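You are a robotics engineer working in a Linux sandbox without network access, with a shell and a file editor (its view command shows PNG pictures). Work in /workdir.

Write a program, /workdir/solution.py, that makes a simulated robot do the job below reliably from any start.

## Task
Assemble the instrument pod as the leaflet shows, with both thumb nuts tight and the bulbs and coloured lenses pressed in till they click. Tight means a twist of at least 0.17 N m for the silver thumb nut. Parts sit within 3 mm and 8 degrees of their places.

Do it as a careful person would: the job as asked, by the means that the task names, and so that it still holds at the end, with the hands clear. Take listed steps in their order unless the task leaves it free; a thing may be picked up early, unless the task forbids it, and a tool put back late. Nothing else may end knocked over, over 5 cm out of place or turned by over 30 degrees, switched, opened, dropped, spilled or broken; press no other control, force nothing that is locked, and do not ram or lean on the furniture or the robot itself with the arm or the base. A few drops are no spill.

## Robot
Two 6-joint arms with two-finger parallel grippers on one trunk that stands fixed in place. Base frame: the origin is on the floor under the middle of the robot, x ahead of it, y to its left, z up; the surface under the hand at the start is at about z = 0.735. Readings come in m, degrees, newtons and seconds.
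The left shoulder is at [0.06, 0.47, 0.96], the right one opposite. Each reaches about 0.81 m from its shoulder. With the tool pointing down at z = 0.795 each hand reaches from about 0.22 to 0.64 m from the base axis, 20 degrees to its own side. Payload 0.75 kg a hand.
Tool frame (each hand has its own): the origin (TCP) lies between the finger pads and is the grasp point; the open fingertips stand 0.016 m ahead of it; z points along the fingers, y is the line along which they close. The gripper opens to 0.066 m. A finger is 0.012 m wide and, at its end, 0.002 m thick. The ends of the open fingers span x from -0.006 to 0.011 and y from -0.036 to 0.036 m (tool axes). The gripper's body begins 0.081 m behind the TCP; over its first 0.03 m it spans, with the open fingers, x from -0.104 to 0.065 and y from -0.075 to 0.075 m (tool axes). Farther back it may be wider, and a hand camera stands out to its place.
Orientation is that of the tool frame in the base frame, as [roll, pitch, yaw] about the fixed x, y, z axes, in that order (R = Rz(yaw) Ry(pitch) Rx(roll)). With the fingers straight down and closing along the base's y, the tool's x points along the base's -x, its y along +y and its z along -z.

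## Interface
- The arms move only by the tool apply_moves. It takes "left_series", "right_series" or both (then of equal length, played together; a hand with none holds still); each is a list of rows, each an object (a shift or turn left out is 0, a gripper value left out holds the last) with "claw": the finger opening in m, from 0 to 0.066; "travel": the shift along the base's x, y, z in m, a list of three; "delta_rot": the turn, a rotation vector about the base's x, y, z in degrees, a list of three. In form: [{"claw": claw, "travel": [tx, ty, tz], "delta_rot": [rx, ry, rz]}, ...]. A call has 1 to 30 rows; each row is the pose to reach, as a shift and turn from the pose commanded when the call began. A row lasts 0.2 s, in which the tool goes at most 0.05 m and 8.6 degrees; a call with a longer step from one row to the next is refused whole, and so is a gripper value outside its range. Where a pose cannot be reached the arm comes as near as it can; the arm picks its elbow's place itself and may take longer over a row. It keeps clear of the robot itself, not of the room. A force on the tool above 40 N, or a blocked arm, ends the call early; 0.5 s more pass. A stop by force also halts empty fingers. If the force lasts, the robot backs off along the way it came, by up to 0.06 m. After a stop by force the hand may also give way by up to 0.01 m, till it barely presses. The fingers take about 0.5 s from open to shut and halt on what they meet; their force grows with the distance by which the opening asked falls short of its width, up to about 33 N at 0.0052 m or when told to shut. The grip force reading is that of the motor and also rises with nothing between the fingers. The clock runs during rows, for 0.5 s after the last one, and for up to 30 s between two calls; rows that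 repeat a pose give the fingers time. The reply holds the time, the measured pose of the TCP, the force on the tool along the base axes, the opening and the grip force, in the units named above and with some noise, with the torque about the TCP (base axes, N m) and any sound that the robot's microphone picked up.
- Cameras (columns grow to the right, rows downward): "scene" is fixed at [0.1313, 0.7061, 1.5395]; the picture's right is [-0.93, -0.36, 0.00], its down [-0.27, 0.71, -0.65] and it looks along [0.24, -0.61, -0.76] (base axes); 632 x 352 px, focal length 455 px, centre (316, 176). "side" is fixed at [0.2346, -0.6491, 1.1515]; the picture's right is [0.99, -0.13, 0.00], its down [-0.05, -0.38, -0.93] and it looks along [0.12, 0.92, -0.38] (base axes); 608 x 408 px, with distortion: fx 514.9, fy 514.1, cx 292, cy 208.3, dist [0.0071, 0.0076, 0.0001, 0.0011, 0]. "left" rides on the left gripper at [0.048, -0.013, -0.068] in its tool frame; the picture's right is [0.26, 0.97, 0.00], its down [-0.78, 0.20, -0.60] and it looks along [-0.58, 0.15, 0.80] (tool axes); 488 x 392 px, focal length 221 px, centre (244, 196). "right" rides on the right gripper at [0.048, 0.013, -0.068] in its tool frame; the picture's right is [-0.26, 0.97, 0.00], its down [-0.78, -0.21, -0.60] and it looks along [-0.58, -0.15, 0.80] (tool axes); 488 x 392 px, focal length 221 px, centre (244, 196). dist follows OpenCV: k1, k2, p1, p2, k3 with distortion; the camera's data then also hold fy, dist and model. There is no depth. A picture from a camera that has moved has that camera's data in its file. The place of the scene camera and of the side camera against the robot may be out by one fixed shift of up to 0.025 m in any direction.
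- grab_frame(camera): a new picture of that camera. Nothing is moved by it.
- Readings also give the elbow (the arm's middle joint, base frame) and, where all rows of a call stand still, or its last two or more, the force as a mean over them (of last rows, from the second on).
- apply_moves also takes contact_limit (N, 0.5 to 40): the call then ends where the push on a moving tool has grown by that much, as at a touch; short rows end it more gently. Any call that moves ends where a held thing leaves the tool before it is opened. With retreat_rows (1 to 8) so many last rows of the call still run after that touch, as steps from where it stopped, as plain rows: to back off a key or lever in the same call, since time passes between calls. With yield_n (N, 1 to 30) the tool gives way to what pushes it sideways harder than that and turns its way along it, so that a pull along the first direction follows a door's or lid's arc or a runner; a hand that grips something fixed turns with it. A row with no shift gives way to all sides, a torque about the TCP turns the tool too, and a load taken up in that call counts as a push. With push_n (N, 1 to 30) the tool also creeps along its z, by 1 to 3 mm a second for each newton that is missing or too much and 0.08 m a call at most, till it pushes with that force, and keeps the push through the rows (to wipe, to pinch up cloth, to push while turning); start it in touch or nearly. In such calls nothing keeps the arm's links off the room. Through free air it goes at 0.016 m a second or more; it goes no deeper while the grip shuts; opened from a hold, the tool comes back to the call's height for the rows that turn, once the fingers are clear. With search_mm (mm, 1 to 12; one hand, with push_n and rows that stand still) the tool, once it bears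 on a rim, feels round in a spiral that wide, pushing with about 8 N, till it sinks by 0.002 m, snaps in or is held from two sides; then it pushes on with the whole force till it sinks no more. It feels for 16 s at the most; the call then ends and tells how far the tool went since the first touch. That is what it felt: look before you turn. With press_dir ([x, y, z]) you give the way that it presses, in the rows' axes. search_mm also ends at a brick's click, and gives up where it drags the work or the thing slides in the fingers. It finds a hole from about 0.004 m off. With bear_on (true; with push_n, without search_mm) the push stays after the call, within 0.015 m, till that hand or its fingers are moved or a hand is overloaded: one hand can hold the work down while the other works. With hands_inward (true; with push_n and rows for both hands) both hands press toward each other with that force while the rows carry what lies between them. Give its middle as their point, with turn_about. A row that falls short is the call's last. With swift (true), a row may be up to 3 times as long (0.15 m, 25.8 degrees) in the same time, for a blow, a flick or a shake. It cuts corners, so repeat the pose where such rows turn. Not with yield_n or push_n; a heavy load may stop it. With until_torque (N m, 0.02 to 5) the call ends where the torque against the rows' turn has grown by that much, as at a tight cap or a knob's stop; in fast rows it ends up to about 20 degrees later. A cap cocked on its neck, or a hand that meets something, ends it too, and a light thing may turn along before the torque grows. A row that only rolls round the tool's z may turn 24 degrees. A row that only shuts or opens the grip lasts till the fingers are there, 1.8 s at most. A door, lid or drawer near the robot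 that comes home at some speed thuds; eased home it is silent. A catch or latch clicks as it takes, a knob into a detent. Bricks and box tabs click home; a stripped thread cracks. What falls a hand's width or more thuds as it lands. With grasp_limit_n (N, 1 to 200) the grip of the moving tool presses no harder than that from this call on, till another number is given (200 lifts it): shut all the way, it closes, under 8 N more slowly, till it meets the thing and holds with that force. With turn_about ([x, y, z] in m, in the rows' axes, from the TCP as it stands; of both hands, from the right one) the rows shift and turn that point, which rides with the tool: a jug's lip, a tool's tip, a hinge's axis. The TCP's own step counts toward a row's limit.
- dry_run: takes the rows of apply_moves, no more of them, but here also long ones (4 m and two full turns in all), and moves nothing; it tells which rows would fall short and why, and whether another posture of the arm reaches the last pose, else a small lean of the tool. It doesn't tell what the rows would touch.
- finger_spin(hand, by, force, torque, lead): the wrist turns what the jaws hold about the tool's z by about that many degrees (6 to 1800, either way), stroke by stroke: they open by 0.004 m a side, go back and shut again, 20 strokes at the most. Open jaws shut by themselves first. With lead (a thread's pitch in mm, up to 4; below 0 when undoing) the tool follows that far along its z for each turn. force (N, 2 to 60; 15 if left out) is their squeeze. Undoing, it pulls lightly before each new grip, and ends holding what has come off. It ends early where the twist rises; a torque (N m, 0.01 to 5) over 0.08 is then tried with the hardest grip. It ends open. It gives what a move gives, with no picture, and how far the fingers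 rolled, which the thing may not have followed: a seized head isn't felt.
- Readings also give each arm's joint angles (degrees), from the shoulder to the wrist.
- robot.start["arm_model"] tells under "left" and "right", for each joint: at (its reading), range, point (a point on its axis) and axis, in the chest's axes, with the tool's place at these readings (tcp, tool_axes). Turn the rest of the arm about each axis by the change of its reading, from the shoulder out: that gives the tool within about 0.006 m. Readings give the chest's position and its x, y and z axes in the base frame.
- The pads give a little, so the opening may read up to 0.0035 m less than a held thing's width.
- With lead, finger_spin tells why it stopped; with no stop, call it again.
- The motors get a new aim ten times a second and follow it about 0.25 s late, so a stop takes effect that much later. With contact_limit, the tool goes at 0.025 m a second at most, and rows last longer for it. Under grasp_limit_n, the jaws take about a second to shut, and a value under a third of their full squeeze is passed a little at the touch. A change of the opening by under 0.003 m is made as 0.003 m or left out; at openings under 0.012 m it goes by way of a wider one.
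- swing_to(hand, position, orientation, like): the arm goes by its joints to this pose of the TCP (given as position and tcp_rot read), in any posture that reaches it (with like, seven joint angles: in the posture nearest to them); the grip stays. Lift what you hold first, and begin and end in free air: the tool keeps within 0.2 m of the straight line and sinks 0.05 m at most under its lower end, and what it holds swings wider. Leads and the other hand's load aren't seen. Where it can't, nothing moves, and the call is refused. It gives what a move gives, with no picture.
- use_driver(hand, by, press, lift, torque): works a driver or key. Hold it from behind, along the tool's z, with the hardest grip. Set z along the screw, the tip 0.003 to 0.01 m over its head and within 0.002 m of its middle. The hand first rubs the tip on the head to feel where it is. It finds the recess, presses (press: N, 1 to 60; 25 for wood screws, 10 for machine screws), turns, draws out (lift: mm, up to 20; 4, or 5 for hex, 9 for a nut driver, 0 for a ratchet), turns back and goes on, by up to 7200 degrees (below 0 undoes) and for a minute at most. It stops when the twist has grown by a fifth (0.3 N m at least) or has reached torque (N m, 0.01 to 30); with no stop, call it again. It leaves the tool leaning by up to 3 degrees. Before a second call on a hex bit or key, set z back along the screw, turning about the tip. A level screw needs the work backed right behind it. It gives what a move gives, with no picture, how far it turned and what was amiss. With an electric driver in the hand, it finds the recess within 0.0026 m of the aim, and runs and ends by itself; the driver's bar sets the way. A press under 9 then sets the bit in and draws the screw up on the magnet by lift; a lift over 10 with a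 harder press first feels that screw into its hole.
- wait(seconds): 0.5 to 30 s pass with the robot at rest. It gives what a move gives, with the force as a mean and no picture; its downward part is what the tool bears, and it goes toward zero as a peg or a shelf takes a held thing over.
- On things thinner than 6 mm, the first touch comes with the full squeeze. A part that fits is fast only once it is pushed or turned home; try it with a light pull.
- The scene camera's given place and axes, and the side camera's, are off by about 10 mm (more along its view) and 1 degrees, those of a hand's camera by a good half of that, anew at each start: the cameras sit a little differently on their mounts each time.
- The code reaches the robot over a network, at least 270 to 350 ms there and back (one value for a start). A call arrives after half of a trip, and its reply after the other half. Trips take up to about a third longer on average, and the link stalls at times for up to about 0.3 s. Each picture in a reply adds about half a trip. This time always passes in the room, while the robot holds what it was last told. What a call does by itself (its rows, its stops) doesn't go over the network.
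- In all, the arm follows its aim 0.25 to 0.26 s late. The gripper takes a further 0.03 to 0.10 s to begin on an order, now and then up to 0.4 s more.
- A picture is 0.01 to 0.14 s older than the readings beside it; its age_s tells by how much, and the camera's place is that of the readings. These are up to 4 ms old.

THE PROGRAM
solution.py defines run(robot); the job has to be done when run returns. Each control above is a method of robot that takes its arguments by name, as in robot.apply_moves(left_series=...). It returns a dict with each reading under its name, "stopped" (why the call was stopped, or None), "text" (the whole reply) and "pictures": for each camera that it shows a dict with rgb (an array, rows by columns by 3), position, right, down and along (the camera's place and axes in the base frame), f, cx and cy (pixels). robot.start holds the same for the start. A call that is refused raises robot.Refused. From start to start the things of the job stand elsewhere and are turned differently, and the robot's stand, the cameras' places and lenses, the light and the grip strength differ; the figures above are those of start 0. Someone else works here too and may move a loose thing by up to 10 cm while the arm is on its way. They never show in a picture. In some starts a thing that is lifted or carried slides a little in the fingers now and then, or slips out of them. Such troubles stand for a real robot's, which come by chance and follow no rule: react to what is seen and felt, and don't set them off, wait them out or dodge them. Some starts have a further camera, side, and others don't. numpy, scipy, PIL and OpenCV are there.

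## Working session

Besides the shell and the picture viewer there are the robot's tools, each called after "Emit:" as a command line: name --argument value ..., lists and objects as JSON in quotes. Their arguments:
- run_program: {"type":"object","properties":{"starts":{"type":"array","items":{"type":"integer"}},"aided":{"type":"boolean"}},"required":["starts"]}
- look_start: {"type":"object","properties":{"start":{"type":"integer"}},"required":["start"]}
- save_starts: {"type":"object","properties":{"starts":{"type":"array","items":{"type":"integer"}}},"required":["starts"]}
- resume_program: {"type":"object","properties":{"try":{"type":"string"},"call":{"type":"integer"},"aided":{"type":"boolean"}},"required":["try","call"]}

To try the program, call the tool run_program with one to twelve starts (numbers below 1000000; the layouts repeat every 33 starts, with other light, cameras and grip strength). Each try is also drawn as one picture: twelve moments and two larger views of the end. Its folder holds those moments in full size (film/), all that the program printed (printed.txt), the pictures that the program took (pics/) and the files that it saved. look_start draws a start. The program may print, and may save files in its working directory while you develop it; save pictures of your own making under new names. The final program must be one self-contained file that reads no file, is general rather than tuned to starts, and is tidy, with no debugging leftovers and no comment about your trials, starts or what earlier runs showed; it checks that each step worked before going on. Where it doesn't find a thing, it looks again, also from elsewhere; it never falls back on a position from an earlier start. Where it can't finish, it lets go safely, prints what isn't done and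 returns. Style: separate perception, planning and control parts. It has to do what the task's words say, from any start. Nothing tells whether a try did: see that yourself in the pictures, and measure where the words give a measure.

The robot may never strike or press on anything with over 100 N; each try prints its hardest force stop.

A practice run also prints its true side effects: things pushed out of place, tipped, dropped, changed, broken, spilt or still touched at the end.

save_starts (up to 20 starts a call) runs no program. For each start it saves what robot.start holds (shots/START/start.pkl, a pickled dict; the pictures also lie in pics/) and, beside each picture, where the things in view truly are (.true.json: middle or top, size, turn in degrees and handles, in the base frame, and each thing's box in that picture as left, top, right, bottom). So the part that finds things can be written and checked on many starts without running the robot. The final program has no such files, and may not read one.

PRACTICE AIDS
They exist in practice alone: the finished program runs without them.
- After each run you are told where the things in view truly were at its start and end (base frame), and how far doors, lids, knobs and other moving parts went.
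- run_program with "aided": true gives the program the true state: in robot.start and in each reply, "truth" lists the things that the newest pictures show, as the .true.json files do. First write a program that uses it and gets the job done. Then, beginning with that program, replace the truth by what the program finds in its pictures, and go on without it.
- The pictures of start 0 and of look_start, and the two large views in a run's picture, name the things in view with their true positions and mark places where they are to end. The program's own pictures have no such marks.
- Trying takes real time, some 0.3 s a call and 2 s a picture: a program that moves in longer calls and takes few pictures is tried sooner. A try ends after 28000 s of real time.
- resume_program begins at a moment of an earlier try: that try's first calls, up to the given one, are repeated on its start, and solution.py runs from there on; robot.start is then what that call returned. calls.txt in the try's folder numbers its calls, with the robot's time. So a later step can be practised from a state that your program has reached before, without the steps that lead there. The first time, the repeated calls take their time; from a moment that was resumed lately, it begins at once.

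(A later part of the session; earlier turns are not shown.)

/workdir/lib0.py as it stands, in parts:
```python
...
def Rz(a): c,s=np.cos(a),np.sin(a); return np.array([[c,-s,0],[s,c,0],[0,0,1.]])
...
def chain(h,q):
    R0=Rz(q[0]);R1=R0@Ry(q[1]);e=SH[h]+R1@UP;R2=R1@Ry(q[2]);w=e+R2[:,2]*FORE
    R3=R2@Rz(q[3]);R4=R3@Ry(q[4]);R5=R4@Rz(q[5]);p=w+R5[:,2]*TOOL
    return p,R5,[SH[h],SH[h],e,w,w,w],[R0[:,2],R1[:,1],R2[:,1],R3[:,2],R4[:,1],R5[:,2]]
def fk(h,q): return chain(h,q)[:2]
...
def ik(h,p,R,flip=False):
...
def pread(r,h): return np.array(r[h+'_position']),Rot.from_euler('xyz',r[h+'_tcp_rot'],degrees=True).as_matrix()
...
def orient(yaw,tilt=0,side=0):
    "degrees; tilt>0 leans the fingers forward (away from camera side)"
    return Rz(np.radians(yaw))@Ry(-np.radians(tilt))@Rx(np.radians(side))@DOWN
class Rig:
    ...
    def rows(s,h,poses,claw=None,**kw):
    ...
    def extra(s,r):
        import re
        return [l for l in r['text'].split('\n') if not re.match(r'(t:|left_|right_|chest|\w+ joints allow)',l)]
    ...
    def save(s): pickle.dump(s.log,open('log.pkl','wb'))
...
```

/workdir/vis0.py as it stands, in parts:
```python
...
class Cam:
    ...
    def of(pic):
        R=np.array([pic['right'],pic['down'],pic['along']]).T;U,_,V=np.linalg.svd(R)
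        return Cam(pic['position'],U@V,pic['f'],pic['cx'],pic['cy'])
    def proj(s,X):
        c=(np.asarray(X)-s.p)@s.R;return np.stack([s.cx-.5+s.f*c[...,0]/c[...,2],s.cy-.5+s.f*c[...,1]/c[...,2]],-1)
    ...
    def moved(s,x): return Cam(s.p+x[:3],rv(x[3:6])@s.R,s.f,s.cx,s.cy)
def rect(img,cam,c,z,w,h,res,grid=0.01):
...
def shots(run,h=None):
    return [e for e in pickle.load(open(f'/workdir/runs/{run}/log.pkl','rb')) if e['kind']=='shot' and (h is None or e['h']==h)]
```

View /workdir/v/a.png

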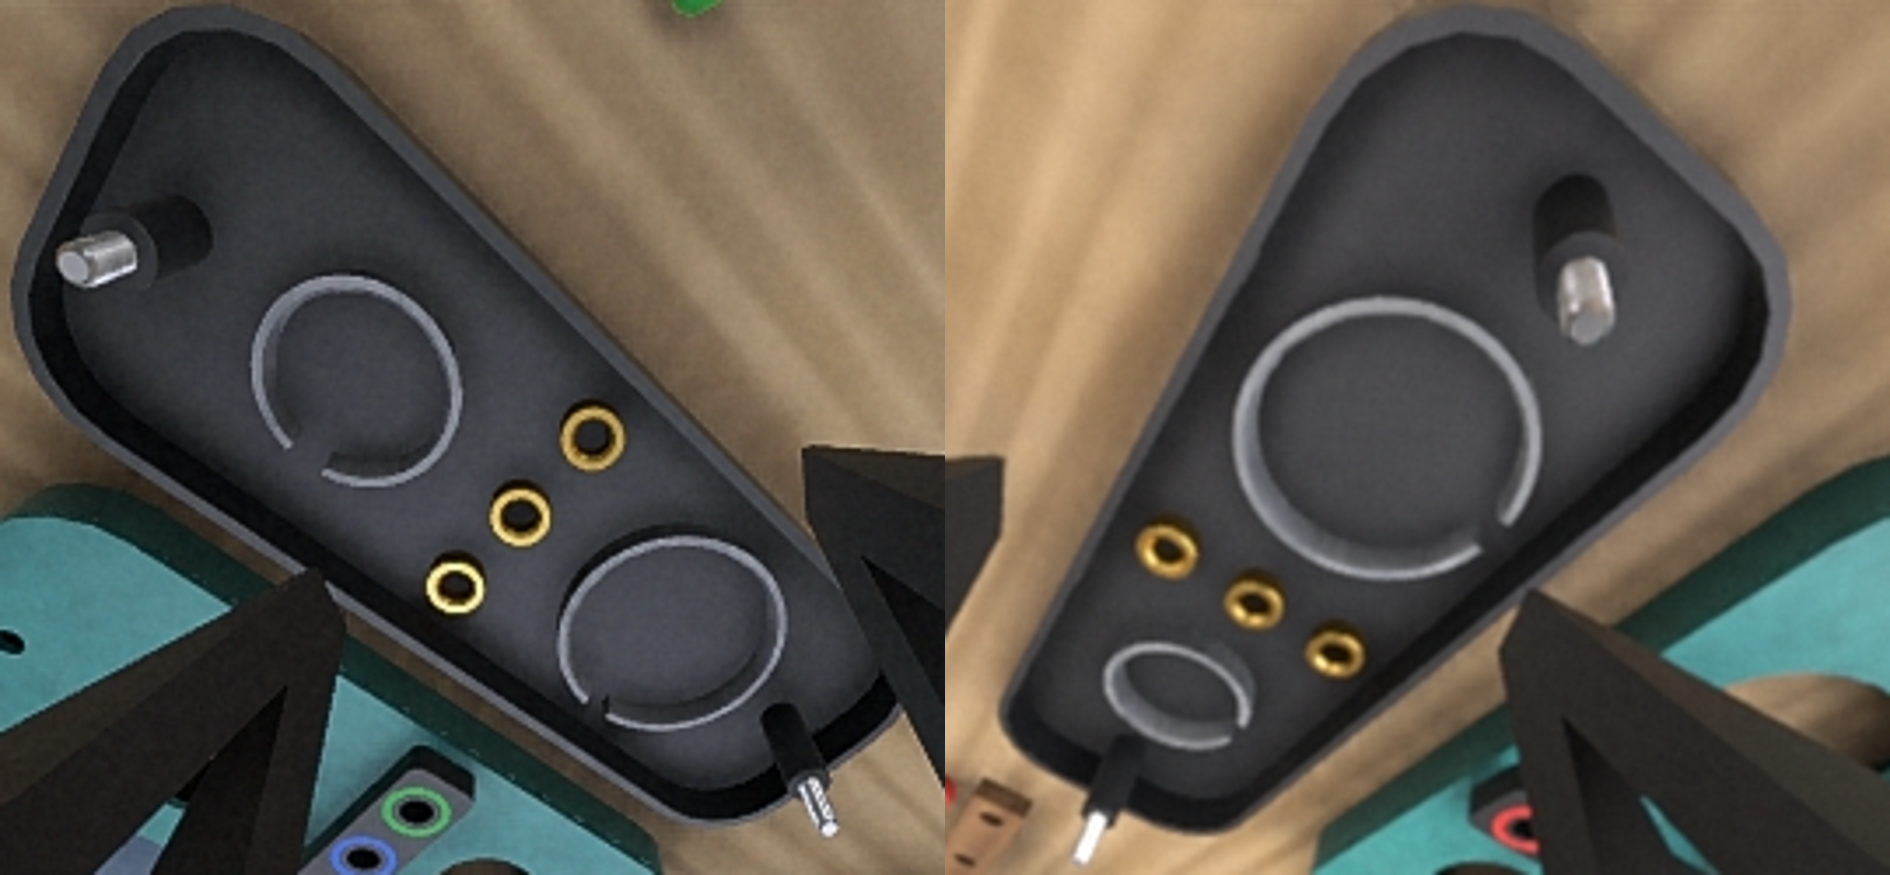

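```bash
cd /workdir; cat > ba.py <<'E'
from vis0 import *
from scipy.ndimage import gaussian_filter1d
LUM=(.3,.5,.2);WARM=(1,0,-1);GREEN=(-.6,1.1,-.5);RED=(1,-.5,-.5);BLUE=(-.5,-.5,1)
neg=lambda c:tuple(-x for x in c)
def circle(cx,cy,r,n,a0=0,a1=360):
    a=np.radians(a0+(np.arange(n)+.5)/n*(a1-a0));N=np.stack([np.cos(a),np.sin(a)],1);return np.array([cx,cy])+r*N,N
def rrect(cx,cy,hx,hy,r,nx,ny,nc):
    P=[];N=[]
    for s in(1,-1):
        t=(np.arange(ny)+.5)/ny*2-1;P.append(np.stack([np.full(ny,s*hx),t*(hy-r)],1));N.append(np.tile([s,0],(ny,1)))
        t=(np.arange(nx)+.5)/nx*2-1;P.append(np.stack([t*(hx-r),np.full(nx,s*hy)],1));N.append(np.tile([0,s],(nx,1)))
    if nc:
      for k,(sx,sy) in enumerate([(1,1),(-1,1),(-1,-1),(1,-1)]):
        p,n=circle(sx*(hx-r),sy*(hy-r),r,nc,90*k,90*k+90);P.append(p);N.append(n)
    return np.vstack(P)+[cx,cy],np.vstack(N).astype(float)
class Model:
    def __init__(s): s.items=[]
    def add(s,name,PN,z,ch,out=1,vis=0):
        "out=+1: the bright side is inside; vis=+1 only where wall faces camera, -1 where it faces away"
        P,N=PN;n=len(P);s.items.append((np.c_[P,np.full(n,z)]/1000,np.c_[N*out,np.zeros(n)],np.tile(ch,(n,1)),np.full(n,vis),[name]*n))
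    def done(s):
        s.P,s.N,s.C,s.V=[np.concatenate([i[k] for i in s.items]) for k in range(4)];s.name=np.array(sum([i[4] for i in s.items],[]));return s
    def placed(s,p,R):
        s.P=s.P@R.T+p;s.N=s.N@R.T;return s
def join(*ms):
    m=Model()
    for k in 'P','N','C','V','name': setattr(m,k,np.concatenate([getattr(x,k) for x in ms]))
    return m
S0=dict(hx=43,rc=20,rimz=15,rimw=3,by=46,bro=30,bri=27.7,bz=9,sy=-52,sro=22,sri=19.5,sz=9,ky=-6,kdx=25,kro=7,kri=4.3,kz=9,
 fhx=43,fhy=112,frc=20,fz=20,fby=46,fbr=26,fsy=-52,fsr=17,fty=96,ftr=3.3,fky=-6,fkdx=25,fro=9.5,fri=6.8,fhr=4.3,fbz=29,barx=40,bary=11,fx=117,fy=0,
 bx=20,bhx=145,bhy=300,th=10,r1x=-65,r1y=235,r2x=-25,r2y=-215,rdy=40,rhr=4,rz=10,r2hr=4,rhx=10,rhy=50)
def pod(S):
    m=Model()
    o=rrect(0,0,S['hx'],112,S['rc'],8,30,5)
    m.add('rim',o,S['rimz'],(-.8,-.4,.4),1,-1);m.add('foot',o,0,(-.8,-.4,.4),1,1)
    w=S['rimw'];m.add('rimin',rrect(0,0,S['hx']-w,112-w,S['rc']-w,8,30,5),S['rimz'],LUM,-1)
    for k in 'bs':
        m.add(k+'o',circle(0,S[k+'y'],S[k+'ro'],28,20,340),S[k+'z'],LUM);m.add(k+'i',circle(0,S[k+'y'],S[k+'ri'],28,20,340),S[k+'z'],LUM,-1)
    for i in(-1,0,1):
        m.add('ko',circle(i*S['kdx'],S['ky'],S['kro'],16),S['kz'],LUM);m.add('ki',circle(i*S['kdx'],S['ky'],S['kri'],10),S['kz'],LUM,-1,-1)
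    return m.done()
def fascia(S):
    m=Model();o=rrect(0,0,S['fhx'],S['fhy'],S['frc'],8,30,5)
    m.add('fo',o,S['fz'],GREEN);m.add('ffoot',o,0,(-1,0,.5),1,1)
    m.add('fb',circle(0,S['fby'],S['fbr'],30),S['fz'],GREEN,-1);m.add('fs',circle(0,S['fsy'],S['fsr'],24),S['fz'],GREEN,-1)
    for s in(1,-1): m.add('ft',circle(0,s*S['fty'],S['ftr'],8),S['fz'],LUM,-1)
    for i,c in zip((-1,0,1),(RED,BLUE,GREEN)):
        m.add('fro',circle(i*S['fkdx'],S['fky'],S['fro'],16),S['fbz'],c);m.add('fri',circle(i*S['fkdx'],S['fky'],S['fri'],12),S['fbz'],c,-1)
        m.add('fh',circle(i*S['fkdx'],S['fky'],S['fhr'],10),S['fbz'],LUM,-1,-1)
    b=rrect(0,S['fky'],S['barx'],S['bary'],4,3,12,0);m.add('bar',b,S['fbz'],neg(GREEN),1,-1);m.add('barfoot',b,S['fz'],neg(GREEN),1,1)
    return m.done()
def board(S):
    m=Model();o=rrect(S['bx'],0,S['bhx'],S['bhy'],4,16,32,0)
    m.add('bo',o,0,WARM,1,-1);m.add('bf',o,-S['th'],WARM,1,1)
    for k in '12':
        for i in(-1,0,1): m.add('rh'+k,circle(S['r'+k+'x'],S['r'+k+'y']+i*S['rdy'],S['rhr' if k=='1' else 'r2hr'],8),S['rz'],LUM,-1)
    return m.done()
def scene(S,fas=True):
    ms=[pod(S),board(S)]
    if fas: ms.append(fascia(S).placed(np.array([S['fx'],S['fy'],0])/1000,np.eye(3)))
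    return join(*ms)
def measure(img,mask,cam,m,rad,sig=0.8):
    view=cam.p-m.P;facing=(view*m.N).sum(1)
    uv=cam.proj(m.P);T=np.cross([0,0,1.],m.N);t=cam.proj(m.P+T*1e-4)-uv;n0=cam.proj(m.P+m.N*1e-4)-uv
    n=np.stack([t[:,1],-t[:,0]],1);n/=np.linalg.norm(n,axis=1)[:,None];n*=np.sign((n*n0).sum(1))[:,None]
    H,W=img.shape[:2];ok=(m.V*facing>=0)&((-view@cam.R[:,2])>0.02)&(uv[:,0]>3)&(uv[:,0]<W-4)&(uv[:,1]>3)&(uv[:,1]<H-4)
    i=np.nonzero(ok)[0];i=i[~mask[uv[i,1].astype(int),uv[i,0].astype(int)]]
    s=np.arange(-rad-2,rad+2.01,.5);xy=(uv[i,None]+n[i,None]*s[None,:,None]).astype(np.float32)
    prof=(cv2.remap(img,xy[...,0],xy[...,1],cv2.INTER_CUBIC,borderMode=cv2.BORDER_REPLICATE)*m.C[i,None]).sum(2)
    g=-gaussian_filter1d(prof,sig*2,axis=1,order=1)*2
    gw=g*np.exp(-.5*(s/(rad*.8))**2);peak=(g>=np.roll(g,1,1))&(g>np.roll(g,-1,1));gw[~peak]=0;gw[:,:3]=0;gw[:,-3:]=0
    k=np.clip(gw.argmax(1),1,len(s)-2);a=np.arange(len(i));y0,y1,y2=g[a,k-1],g[a,k],g[a,k+1]
    d=s[k]+.25*(y0-y2)/np.minimum(y0-2*y1+y2,-1e-6);good=(gw[a,k]>0)&(y1>2.5)
    i=i[good];return i,uv[i]+n[i]*d[good,None],n[i],y1[good]
def fitcam(img,mask,cam,m,rads=(6,4,3,2,2)):
    for rad in rads:
        i,q,n,st=measure(img,mask,cam,m,rad,max(.6,rad/5))
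        for it in range(3):
            f=lambda x:((cam.moved(x).proj(m.P[i])-q)*n).sum(1)
            r=f(np.zeros(6));J=np.stack([(f(np.eye(6)[k]*1e-6)-r)/1e-6 for k in range(6)],1)
            w=np.minimum(st/10,1)/(1+(r/(rad*.25))**2)
            cam=cam.moved(-np.linalg.solve(J.T@(J*w[:,None])+np.eye(6)*10,J.T@(w*r)))
    return cam,(i,q,n,w,r,J)
def finger_mask(E):
    A=np.array([e['pic']['rgb'].max(2) for e in E if e['tag']==''])
    m=(np.percentile(A,90,axis=0)<95);m[:100]=0
    m=cv2.morphologyEx(m.astype(np.uint8),cv2.MORPH_OPEN,np.ones((5,5)));return cv2.dilate(m,np.ones((9,9)))>0
def coarse(img,cam,mask):
    "shift by brass ring template in the rectified view"
    o=rect(img,cam,(0,0),0.009,0.2,0.2,0.001,0);b=np.clip(o[...,0]-o[...,2]-20,0,60)/60
    T=np.zeros((76,60),np.float32);T[:]=-.3
    for k in(-1,0,1): cv2.circle(T,(36,38+25*k),6,3,3)
    best=None
    for a in range(-9,10,3):
        Ta=cv2.warpAffine(T,cv2.getRotationMatrix2D((30,38),a,1),(60,76))
        R=cv2.matchTemplate(b.astype(np.float32),Ta,cv2.TM_CCORR);_,v,_,l=cv2.minMaxLoc(R)
        if best is None or v>best[0]: best=v,l,a
    v,l,a=best;d=np.array([-(l[1]+38-100),-(l[0]+30-100),0])/1000;Q=Rz(-np.radians(a))
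    return Cam(Q@(cam.p-d),Q@cam.R)
def draw(img,cam,m,i=None,q=None,sc=3):
    o=cv2.resize(np.clip(img,0,255).astype(np.uint8),None,fx=sc,fy=sc,interpolation=cv2.INTER_CUBIC)
    for u in cam.proj(m.P if i is None else m.P[i]):
        if abs(u).max()<2000: cv2.circle(o,tuple(np.round((u+.5)*sc-.5).astype(int)),1,(255,0,255),-1)
    if q is not None:
        for u in q: cv2.circle(o,tuple(np.round((u+.5)*sc-.5).astype(int)),1,(0,255,0),-1)
    return o
if __name__=='__main__':
    D=[]
    for run,c in [('004_start4',(.415,.02)),('004_start1',(.365,-.03)),('004_start13',(.415,.02))]:
        for h in('left','right'):
            E=shots(run,h);mask=finger_mask(E)
            for e in E:
                if e['tag']:continue
                img=e['pic']['rgb'].astype(np.float32);c0=Cam.of(e['pic']);c0.p-=[c[0],c[1],.745]
                cam=coarse(img,c0,mask);cam,_=fitcam(img,mask,cam,pod(S0),(10,8,6,4,3))
                D.append(dict(run=run,h=h,img=e['pic']['rgb'],mask=mask,c0=c0,cam=cam,r=e['r'],fas=run!='004_start13',n=(abs(_[4])<1).sum()))
    pickle.dump(D,open('D.pkl','wb'));print([int(d['n']) for d in D])
    Image.fromarray(np.vstack([np.hstack([draw(D[k]['img'],D[k]['cam'],scene(S0,D[k]['fas']),sc=2) for k in ks]) for ks in ([3,40],[75,110])])).save('v/a.png')
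E
time python3 ba.py
```

```text
[290, 318, 241, 238, 286, 238, 266, 284, 290, 293, 227, 296, 314, 226, 265, 308, 240, 287, 229, 273, 306, 286, 297, 263, 233, 269, 283, 276, 249, 303, 271, 260, 240, 243, 267, 267, 257, 267, 244, 239, 194, 72, 253, 248, 264, 296, 238, 232, 240, 241, 205, 242, 242, 262, 229, 284, 260, 211, 277, 261, 107, 287, 260, 268, 316, 326, 250, 247, 267, 243, 293, 301, 312, 318, 304, 317, 258, 303, 267, 305, 279, 278, 295, 240, 286, 292, 225, 283, 290, 266, 302, 227, 304, 283, 246, 253, 261, 267, 222, 225, 224, 251, 278, 259, 260, 266, 302, 239, 241, 246, 284, 246, 252, 229, 266, 240, 284, 219, 245, 244, 248, 244, 279, 247, 253, 243, 282, 267, 269, 290, 223, 214, 248, 234, 220, 254, 271, 280, 230, 263, 284, 127, 211, 252, 223, 255, 198, 248, 275, 258, 263, 261, 124, 251, 241, 245, 236, 266, 238, 240, 213, 237, 270, 283, 263, 255, 240, 193, 195, 206, 234, 248, 227, 273, 220, 220, 255, 258, 214, 250, 258, 259, 253, 271, 221, 215, 230, 249, 230, 251, 158, 237]
real	0m6.979s
user	0m6.526s
sys	0m0.548s
```

View /workdir/v/a.png

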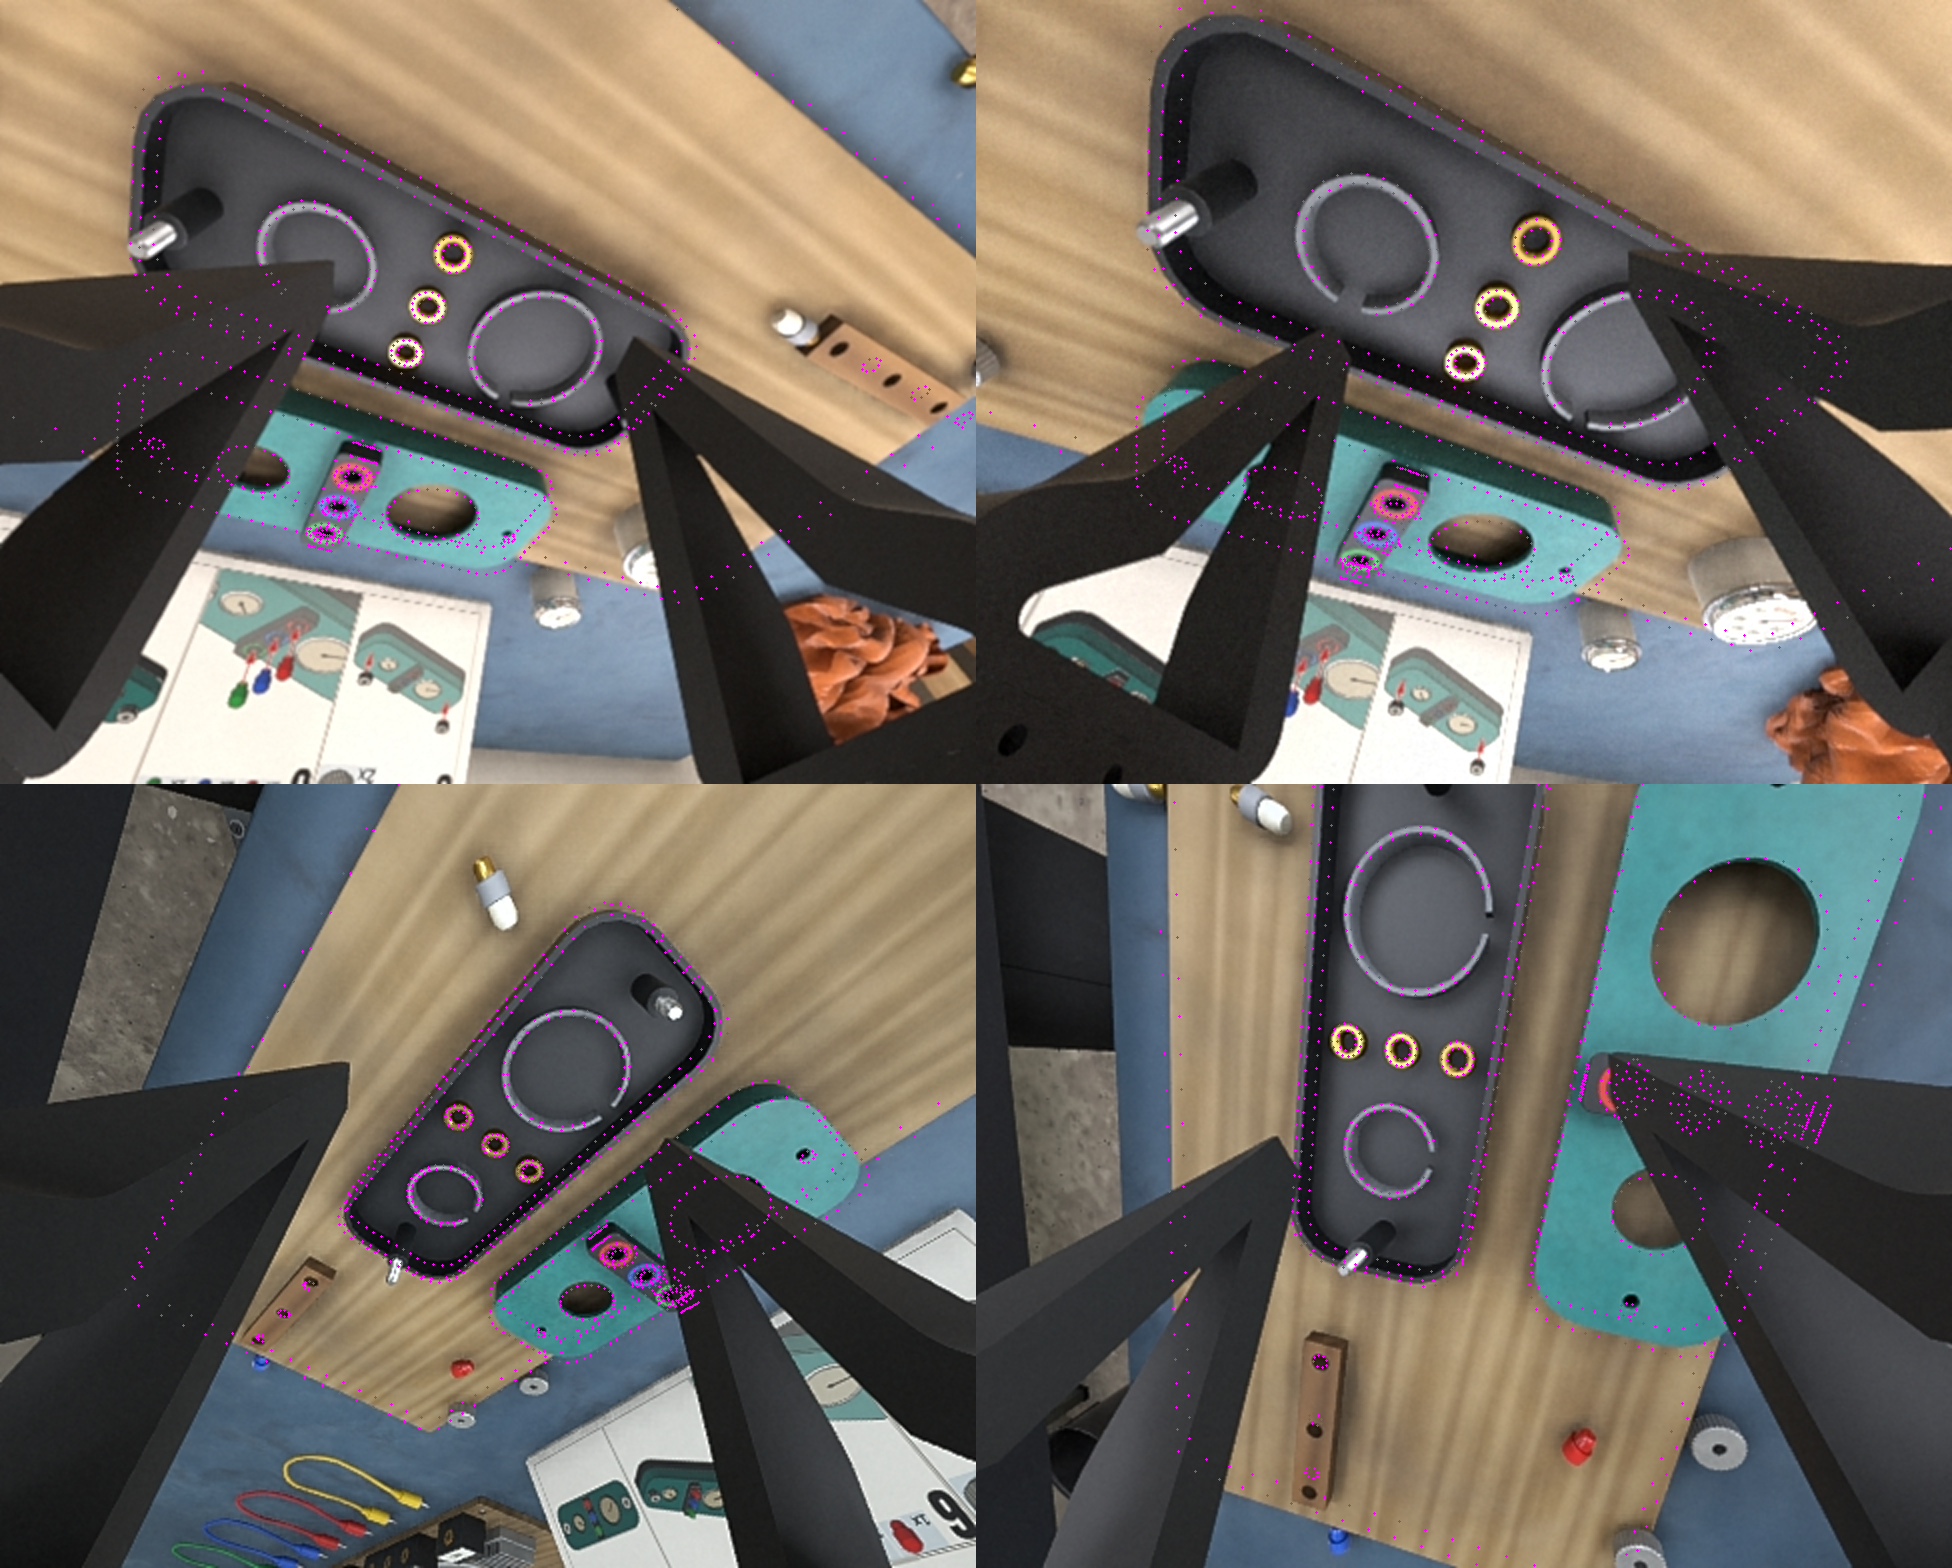

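```bash
cd /workdir; cat > ba2.py <<'E'
from ba import *
D=pickle.load(open('D.pkl','rb'));S=dict(S0);S.update(r1y=220,rdy=45,r2y=-220,r1x=-60)
keys=[k for k in S if k not in('th','bhy','rhx','rhy','fhy')]
for it,rad in enumerate([8,6,5,4,3,3,2,2,2]):
    base={f:scene(S,f) for f in(True,False)}
    dP={f:np.stack([(scene({**S,k:S[k]+.01},f).P-base[f].P)/.01 for k in keys],-1) for f in(True,False)}
    H=np.eye(len(keys))*.1;b=np.zeros(len(keys));res={}
    for d in D:
        m=base[d['fas']];img=d['img'].astype(np.float32)
        cam,(i,q,n,w,r,J)=fitcam(img,d['mask'],d['cam'],m,(rad,));d['cam']=cam
        r=((cam.proj(m.P[i])-q)*n).sum(1);d['n']=(abs(r)<.7).sum();d['rms']=np.median(abs(r))
        if d['rms']>.5 and it>4: continue
        JP=np.stack([((cam.proj(m.P[i]+np.eye(3)[k]*1e-6)-cam.proj(m.P[i]))*n).sum(1)/1e-6 for k in range(3)],1)
        Js=np.einsum('nk,nks->ns',JP,dP[d['fas']][i]);A=J.T@(J*w[:,None]);B=J.T@(Js*w[:,None])
        H+=Js.T@(Js*w[:,None])-B.T@np.linalg.solve(A,B);b+=Js.T@(w*r)-B.T@np.linalg.solve(A,J.T@(w*r))
        for nm,x in zip(m.name[i],r): res.setdefault(nm,[]).append(x)
    for k,x in zip(keys,-np.linalg.solve(H,b)): S[k]+=x
print({k:round(float(v),2) for k,v in S.items()})
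print({str(k):(len(v),round(float(np.median(v)),2),round(float(np.median(np.abs(v))),2)) for k,v in res.items()})
print(np.round([d['rms'] for d in D],2))
pickle.dump(D,open('D2.pkl','wb'));pickle.dump(S,open('S.pkl','wb'))
E
time python3 ba2.py
```

```text
{'hx': 43.0, 'rc': 26.81, 'rimz': 17.34, 'rimw': 2.99, 'by': 45.03, 'bro': 30.67, 'bri': 28.25, 'bz': 11.69, 'sy': -53.03, 'sro': 21.67, 'sri': 19.26, 'sz': 11.7, 'ky': -7.96, 'kdx': 25.04, 'kro': 7.26, 'kri': 4.68, 'kz': 10.43, 'fhx': 43.13, 'fhy': 112.0, 'frc': 27.11, 'fz': 18.4, 'fby': 44.91, 'fbr': 26.41, 'fsy': -52.98, 'fsr': 17.25, 'fty': 95.18, 'ftr': 3.18, 'fky': -8.04, 'fkdx': 25.0, 'fro': 9.53, 'fri': 6.43, 'fhr': 4.61, 'fbz': 28.74, 'barx': 38.58, 'bary': 10.16, 'fx': 117.07, 'fy': 0.01, 'bx': 19.83, 'bhx': 144.44, 'bhy': 300.0, 'th': 10.0, 'r1x': -65.03, 'r1y': 225.23, 'r2x': -25.1, 'r2y': -220.18, 'rdy': 45.16, 'rhr': 4.18, 'rz': 9.87, 'r2hr': 4.83, 'rhx': 10.0, 'rhy': 50.0}
{'rim': (10768, -0.09, 0.23), 'foot': (3791, 0.14, 0.17), 'rimin': (14891, -0.02, 0.12), 'bo': (9680, 0.01, 0.14), 'bi': (4938, -0.03, 0.16), 'so': (4788, -0.03, 0.12), 'si': (4786, -0.03, 0.19), 'ko': (8746, -0.01, 0.14), 'ki': (2614, -0.02, 0.18), 'fo': (7119, -0.02, 0.16), 'ffoot': (3539, 0.01, 0.11), 'fb': (2218, -0.12, 0.3), 'fs': (2118, -0.15, 0.37), 'ft': (1207, -0.03, 0.21), 'fro': (3875, -0.18, 0.32), 'fri': (2791, -0.32, 0.46), 'fh': (1206, -0.01, 0.13), 'bar': (262, -0.15, 0.35), 'barfoot': (1415, 0.15, 0.35), 'rh2': (1238, -0.04, 0.12), 'rh1': (1451, -0.03, 0.13), 'bf': (112, -0.24, 0.26)}
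[0.23 0.18 0.21 0.21 0.14 0.2  0.16 0.14 0.21 0.23 0.2  0.16 0.24 0.37 0.13 0.14 0.32 0.13 0.37 0.23 0.12 0.2  0.15 0.15 0.33 0.22 0.15 0.17 0.25 0.2  0.15 0.13 0.16
 0.15 0.15 0.16 0.16 0.22 0.15 0.22 0.21 0.94 0.15 0.16 0.18 0.14 0.26 0.25 0.31 0.3  0.28 0.3  0.33 0.14 0.21 0.21 0.13 0.35 0.12 0.17 0.84 0.14 0.36 0.33 0.12 0.12
 0.16 0.16 0.14 0.15 0.17 0.15 0.12 0.13 0.19 0.12 0.15 0.14 0.16 0.15 0.22 0.16 0.18 0.16 0.19 0.16 0.17 0.18 0.11 0.17 0.12 0.21 0.13 0.19 0.13 0.2  0.2  0.14 0.13
 0.13 0.14 0.14 0.12 0.15 0.13 0.13 0.15 0.15 0.19 0.2  0.15 0.16 0.19 0.15 0.14 0.22 0.14 0.17 0.27 0.17 0.21 0.18 0.17 0.23 0.12 0.2  0.15 0.16 0.17 0.13 0.13 0.14
 0.13 0.14 0.11 0.13 0.15 0.16 0.11 0.12 0.17 0.81 0.09 0.13 0.19 0.13 0.23 0.16 0.11 0.14 0.13 0.12 0.89 0.18 0.1  0.13 0.19 0.15 0.14 0.12 0.12 0.14 0.11 0.1  0.12
 0.13 0.13 0.18 0.18 0.19 0.12 0.14 0.12 0.2  0.17 0.16 0.12 0.19 0.18 0.18 0.15 0.13 0.12 0.13 0.2  0.17 0.16 0.17 0.14 0.21 0.67 0.14]
real	0m7.852s
user	0m13.078s
sys	0m0.311s
```

```bash
cd /workdir
cat > an3.py <<'E'
from ba import *
from scipy.optimize import least_squares
import __main__
D=pickle.load(open('D2.pkl','rb'))
POD={'004_start4':(.415,.02),'004_start1':(.365,-.03),'004_start13':(.415,.02)}
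def mount(h):
    sg=1 if h=='left' else -1
    R=np.array([[.256*sg,.9667,0],[0,0,0],[-.577,.153*sg,.8022]]);R[1]=np.cross(R[2],R[0]);U,_,V=np.linalg.svd(R.T)
    return np.array([.0474,-.0126*sg,-.0677]),U@V
def levers(h,q):
    p,R,pts,ax=chain(h,q);g=np.array([0,0,-1.])
    f=lambda j,x:np.dot(np.cross(x-pts[j],g),ax[j])
    return p,R,f,pts
for run in POD:
  for h in('left','right'):
    G=[d for d in D if d['run']==run and d['h']==h and d['rms']<.45]
    o=np.r_[POD[run],.745];mp,mR=mount(h)
    Q=[]
    for d in G:
        R=d['c0'].R@mR.T;p,R1=pread(d['r'],h);Q.append(ik(h,p,R1))
    if run=='004_start4' and h=='left':
        for d,q in zip(G,Q):
            dR=d['cam'].R@d['c0'].R.T;p=pread(d['r'],h)[0]-o
            print(np.degrees(q).round(0),'dTCP',((d['cam'].p+dR@(p-d['c0'].p)-p)*1000).round(1),'dR',np.degrees(lg(dR)).round(2))
    def res(x,model):
        out=[]
        for d,q in zip(G,Q):
            dq=np.radians(x[6:12]).copy();p,R,f,pts=levers(h,q)
            if model>0: dq+=np.radians([0,x[12]*f(1,pts[3]),x[13]*f(2,pts[3]),x[14]*f(3,p),x[15]*f(4,p),0])
            p,R=fk(h,q+dq);cp=p+R@(mp+x[:3]/1000);cR=R@rv(np.radians(x[3:6]))@mR
            if model>1: cp=cp+x[16:19]/1000
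            t=np.array([0,0,.12]);out.append(np.r_[(cp+cR@t-o-d['cam'].p-d['cam'].R@t)*1000,np.degrees(lg(cR@d['cam'].R.T))*3])
        return np.r_[np.ravel(out),x*.01]
    for model in (0,1,2):
        S=least_squares(res,np.zeros(19),args=(model,));r=S.fun[:-19].reshape(-1,6)/[1,1,1,3,3,3]
        print(run,h,model,'rms',r.std(0).round(2),'x',S.x.round(1))
E
python3 an3.py
```

```text
[-54.  39.  59.  -1.  82.  -5.] dTCP [4.3 7.3 5.4] dR [ 2.96  0.75 -1.31]
[-50.  39.  64.  -1.  79.  21.] dTCP [4.2 6.9 5.3] dR [ 2.97  0.87 -1.44]
[-56.  49.  50.   1.  81. -70.] dTCP [3.2 7.3 5.8] dR [ 2.79  0.77 -1.25]
[-56.  51.  49.   1.  81. -71.] dTCP [3.  7.4 5.8] dR [ 2.74  0.75 -1.26]
[-53.  50.  56.  -1.  75.  11.] dTCP [3.9 6.6 5.3] dR [ 2.92  0.83 -1.54]
[-55.  49.  52.   0.  81. -62.] dTCP [3.1 7.3 6. ] dR [ 2.78  0.83 -1.31]
[-47.  48.  50.  -1.  85. 105.] dTCP [3.  4.8 5.2] dR [ 2.91  0.72 -1.29]
[-49.  54.  40.  -0.  89. 122.] dTCP [2.5 5.  5.6] dR [ 2.82  0.55 -1.14]
[-53.  38.  66.  -1.  77.  -4.] dTCP [4.3 7.2 5.5] dR [ 2.92  0.85 -1.46]
[-53.  38.  66.  -1.  77.  -4.] dTCP [4.1 7.2 5.4] dR [ 2.92  0.81 -1.46]
[-54.  56.  40.   0.  84. -76.] dTCP [2.1 7.3 5.6] dR [ 2.74  0.85 -1.14]
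[-48.  54.  41.  -1.  89.  77.] dTCP [3.3 5.3 5.2] dR [ 2.96  0.68 -1.2 ]
[-52.  36.  69.  -1.  77.   4.] dTCP [4.  7.1 5.4] dR [ 2.94  0.79 -1.52]
[-78.  37.  88.  46.  59. -99.] dTCP [6.1 4.4 9.7] dR [ 2.4  -1.43 -0.3 ]
[-59.  37.  72.  21.  64.  97.] dTCP [4.3 4.7 6.1] dR [ 3.02 -0.2  -0.62]
[-46.  55.  41.  -9.  90.  38.] dTCP [3.4 6.3 4.9] dR [ 2.86  0.96 -1.62]
[-64.  31.  95.  31.  39. -62.] dTCP [5.7 6.8 5.1] dR [ 2.98 -0.29 -0.87]
[-47.  59.  35.  -6.  94.  37.] dTCP [3.  6.5 5.4] dR [ 2.9   0.93 -1.39]
[-69.  30. 100.  44.  39. -77.] dTCP [6.9 5.6 6.4] dR [ 2.82 -1.11 -0.51]
[-59.  51.  44.   7.  92. -16.] dTCP [4.5 7.1 7.3] dR [ 2.96  0.56 -0.74]
[-35.  41.  82. -51.  55. -71.] dTCP [-4.3  3.3  1.9] dR [ 0.61  1.13 -3.54]
[-44.  35.  84. -18.  53.  36.] dTCP [1.  5.4 2.4] dR [ 2.48  1.27 -2.57]
[-56.  47.  57.   7.  79.  16.] dTCP [4.4 6.1 6.6] dR [ 3.09  0.53 -1.02]
[-54.  33.  75.  -5.  64. -97.] dTCP [1.8 7.5 3.5] dR [ 2.57  0.78 -1.78]
[ -73.   28.  109.   65.   36. -109.] dTCP [8.  3.5 7.9] dR [ 2.11 -2.06 -0.33]
[-55.  38.  73.   1.  64. -16.] dTCP [3.7 7.  4.7] dR [ 2.95  0.72 -1.57]
[-53.  45.  54.   8.  79. 113.] dTCP [3.  4.9 5.6] dR [ 2.98  0.31 -0.9 ]
[-48.  37.  77.  -5.  60.  66.] dTCP [2.8 5.3 3.7] dR [ 2.9   0.85 -1.89]
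[-35.  56.  47. -28.  85. 116.] dTCP [1.4 4.9 3. ] dR [ 2.19  0.89 -2.52]
[-53.  40.  68.  -1.  71.   0.] dTCP [4. 7. 5.] dR [ 2.92  0.8  -1.58]
[-47.  42.  72. -12.  62.  41.] dTCP [2.2 5.6 3.4] dR [ 2.73  1.   -2.24]
[ -52.   50.   43.   -3.   80. -126.] dTCP [1.3 7.1 4.1] dR [ 2.59  0.65 -1.23]
004_start4 left 0 rms [0.94 1.14 0.67 0.21 0.2  0.17] x [-0.6  2.  -5.9  0.1  0.4 -0.1  0.2  1.2 -2.1  1.3  3.1  1.4  0.   0.   0.   0.   0.   0.   0. ]
004_start4 left 1 rms [0.65 0.88 0.51 0.31 0.19 0.13] x [-0.6  1.9 -5.8  0.2  0.4 -0.1  0.2  1.4 -0.7  1.4  3.3  1.4 -0.1 -5.6 -3.   2.3  0.   0.   0. ]
004_start4 left 2 rms [0.35 0.3  0.44 0.05 0.07 0.07] x [-0.1  1.1 -4.   0.1  0.3 -0.1 -0.5  0.7 -0.8  1.3  2.6  0.7 -0.6  1.5  0.4  0.3  8.9 -0.1  2.2]
004_start4 right 0 rms [0.59 0.97 0.57 0.16 0.26 0.12] x [ 0.5 -3.  -6.9  0.3 -0.1 -0.5  2.  -0.2  0.9 -3.6 -3.1 -3.1  0.   0.   0.   0.   0.   0.   0. ]
004_start4 right 1 rms [0.49 0.71 0.45 0.24 0.19 0.13] x [ 0.4 -3.1 -6.3  0.3 -0.1 -0.5  2.  -0.4 -0.6 -3.6 -3.3 -3.1 -0.2  6.2  2.3 -2.3  0.   0.   0. ]
004_start4 right 2 rms [0.19 0.19 0.29 0.06 0.06 0.07] x [  0.   -4.4  -7.4   0.1   0.   -0.5   1.    0.2   0.2  -3.5  -2.9  -4.1   0.4  -1.6   0.2  -0.2 -10.6   2.7  -0. ]
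004_start1 left 0 rms [0.27 0.2  0.4  0.15 0.11 0.06] x [ 0.5 -1.6  3.8 -0.1 -0.1  2.3  1.   0.1 -0.6 -2.1  1.6  0.9  0.   0.   0.   0.   0.   0.   0. ]
004_start1 left 1 rms [0.23 0.24 0.41 0.15 0.1  0.06] x [ 0.4 -1.7  3.9 -0.1 -0.1  2.2  1.   0.1 -0.8 -2.1  1.7  1.   0.   0.8  0.1  2.7  0.   0.   0. ]
004_start1 left 2 rms [0.29 0.22 0.4  0.05 0.06 0.04] x [ 0.4 -2.   3.3 -0.  -0.1  2.1  0.4 -0.1 -0.8 -2.1  1.7  0.5  0.1  1.4 -0.2  2.3  5.2  2.6 -1.6]
004_start1 right 0 rms [0.36 0.66 0.46 0.08 0.07 0.1 ] x [-3.1  2.7  6.4  0.2  0.  -0.6  0.9  0.9 -0.9 -3.1  0.8  2.3  0.   0.   0.   0.   0.   0.   0. ]
004_start1 right 1 rms [0.22 0.46 0.41 0.09 0.12 0.07] x [-3.1  2.8  6.3  0.1  0.  -0.6  0.9  0.9 -0.2 -3.2  0.9  2.3  0.1 -2.7 -1.6  2.5  0.   0.   0. ]
004_start1 right 2 rms [0.28 0.32 0.37 0.05 0.07 0.05] x [-3.   2.8  6.8  0.2  0.  -0.7  0.9  0.3 -0.  -3.1  0.6  2.3  0.1  0.2 -0.   1.6  1.6  2.5  0.2]
004_start13 left 0 rms [0.22 0.32 0.11 0.08 0.1  0.07] x [  1.9   2.3 -10.5   0.3   0.2  -0.4   1.   -0.2   0.3  -2.1   0.3   1.9   0.    0.    0.    0.    0.    0.    0. ]
004_start13 left 1 rms [0.22 0.25 0.11 0.1  0.07 0.06] x [  1.9   2.3 -10.8   0.3   0.2  -0.4   1.   -0.4   0.8  -2.1   0.3   1.9   0.4  -1.6  -1.8  -0.9   0.    0.    0. ]
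004_start13 left 2 rms [0.18 0.18 0.1  0.05 0.06 0.05] x [  1.8   1.9 -11.1   0.3   0.2  -0.4   0.6  -0.6   0.8  -2.1   0.3   1.6   0.5  -1.   -1.8  -1.1   3.6   2.   -1.4]
004_start13 right 0 rms [0.81 1.12 0.75 0.12 0.14 0.16] x [  2.9   1.4 -10.4  -0.3  -0.6  -0.7  -0.3  -0.7   0.7   2.2  -0.9   0.1   0.    0.    0.    0.    0.    0.    0. ]
004_start13 right 1 rms [0.63 0.89 0.73 0.15 0.18 0.14] x [ 2.8  1.4 -9.5 -0.3 -0.6 -0.5 -0.3 -0.8 -1.2  2.2 -1.   0.  -0.3  7.1  3.4 -0.8  0.   0.   0. ]
004_start13 right 2 rms [0.3  0.4  0.62 0.09 0.11 0.1 ] x [  2.    0.8 -11.5  -0.4  -0.5  -0.5  -0.5   0.    0.    2.2  -0.4  -0.2   0.4  -4.    0.2  -0.   -4.8  -2.9  -0.7]
```

```bash
cd /workdir
python3 -c "
from vis0 import *
o=[]
for run,h in [('004_start13','right'),('004_start1','left')]:
    E=shots(run,h);F=[e for e in E if e['tag']]
    print([e['r'][h+'_gripper_width'] for e in F])
    g=lambda e:cv2.resize((255*(e['pic']['rgb'][90:290,110:380]/255.)**.55).astype(np.uint8),None,fx=2.3,fy=2.3,interpolation=cv2.INTER_CUBIC)
    o.append(np.hstack([g(F[0]),g(F[4]),g(F[6])]))
Image.fromarray(np.vstack(o)).save('v/a.png')
"
```

```text
[0.066, 0.0499, 0.04, 0.0299, 0.02, 0.012, 0.0]
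[0.066, 0.0499, 0.04, 0.03, 0.0199, 0.012, 0.0]
```

View /workdir/v/a.png

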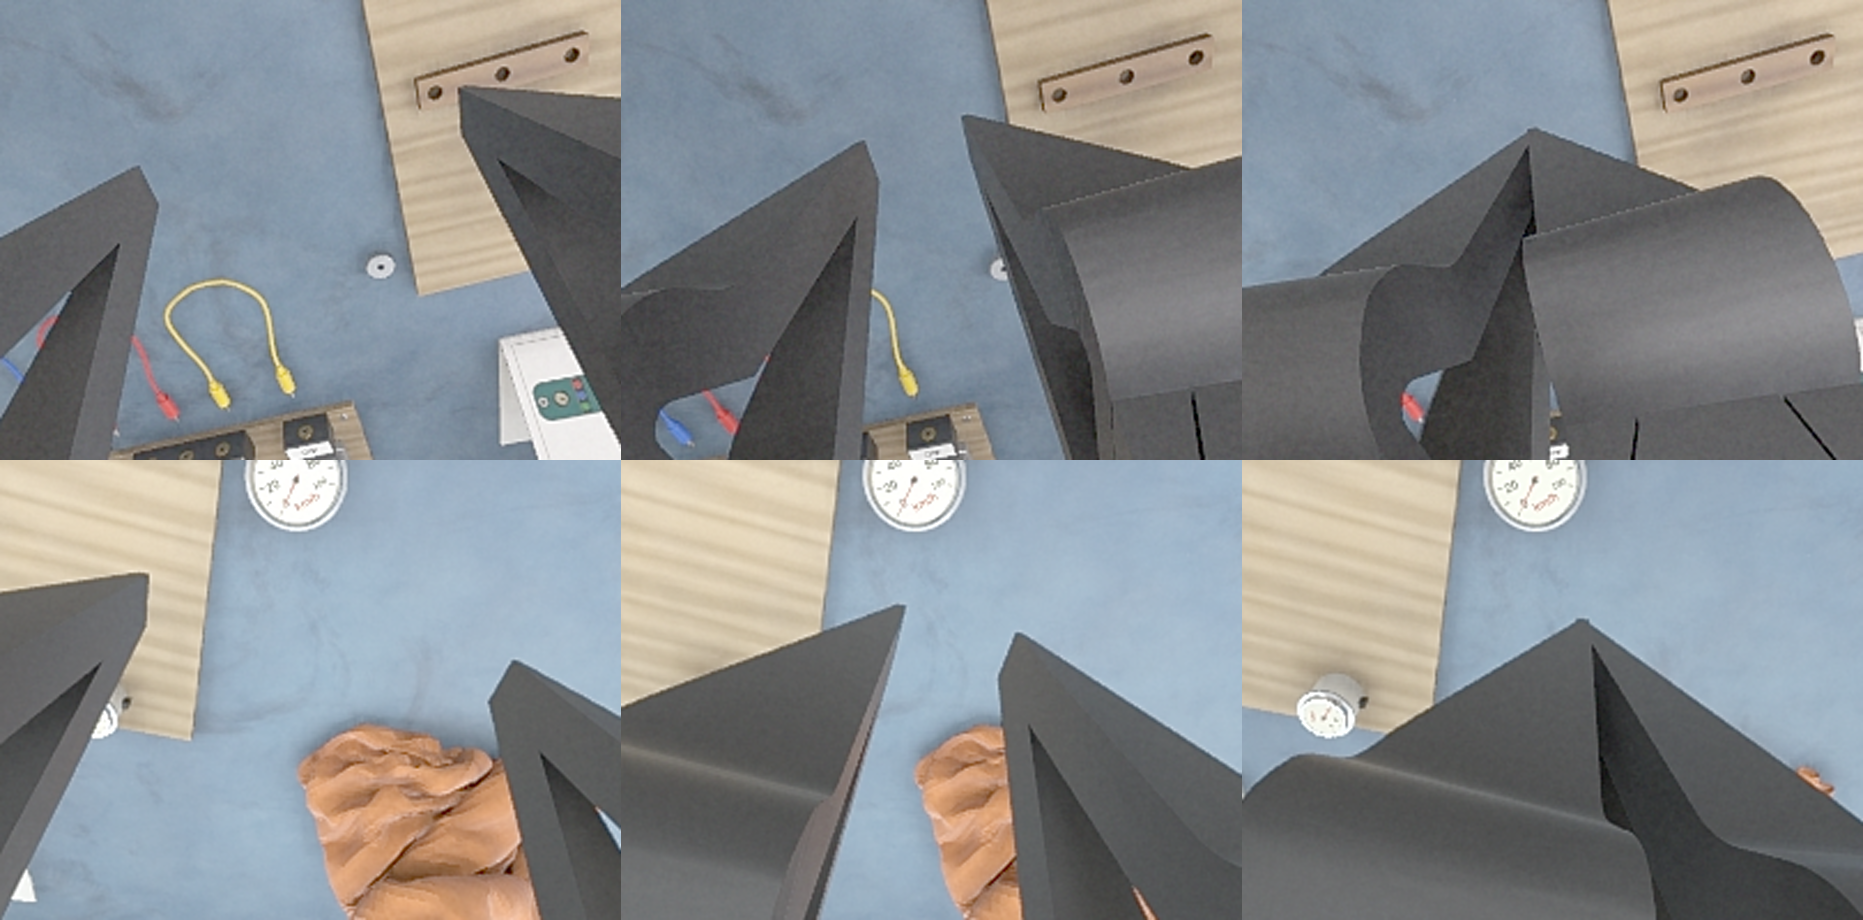

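```bash
cd /workdir; cat > solution.py <<'E'
import sys; sys.path.insert(0,'/workdir')
from lib0 import *
def run(robot):
    g=Rig(robot);h='left'
    def q(): return ik(h,*pread(g.r,h))
    def swing(p,R):
        t=g.r['t'];g.r=robot.swing_to(hand=h,position=list(map(float,p)),orientation=Rot.from_matrix(R).as_euler('xyz',degrees=True).tolist());g.cmd[h]=(np.array(p),R)
        print('swing dt %.1f'%(g.r['t']-t),(pread(g.r,h)[0]-p)*1000,np.degrees(q()-ik(h,np.array(p),R)),g.extra(g.r))
    try:
        for p in ([0.36,0.2,0.86],[0.36,0.2,0.84],[0.40,0.2,0.84],[0.40,0.2,0.84],[0.39,0.12,0.84]): swing(p,orient(-40))
        qc=ik(h,*g.cmd[h])
        for j,big,small in ((0,.8,.03),(1,2,.03),(2,1.5,.04),(3,1,.1),(4,1,.08),(5,1.2,.1)):
            for sg in (1,-1):
                qc[j]+=sg*np.radians(big);g.rows(h,[fk(h,qc)]*2);out=[np.degrees(q()-qc)[j]];q0=q()[j]
                mv=[]
                for k in range(10):
                    qc[j]+=sg*np.radians(small);g.rows(h,[fk(h,qc)]);mv.append(np.degrees(q()[j]-q0)/small*sg)
                out.append(np.degrees(q()-qc)[j])
                g.r=robot.wait(seconds=3);out.append(np.degrees(q()-qc)[j])
                print('joint',j,sg,'err',np.round(out,2),'steps',np.round(mv,1))
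    finally: g.save()
E
```

```text
(no output)
```

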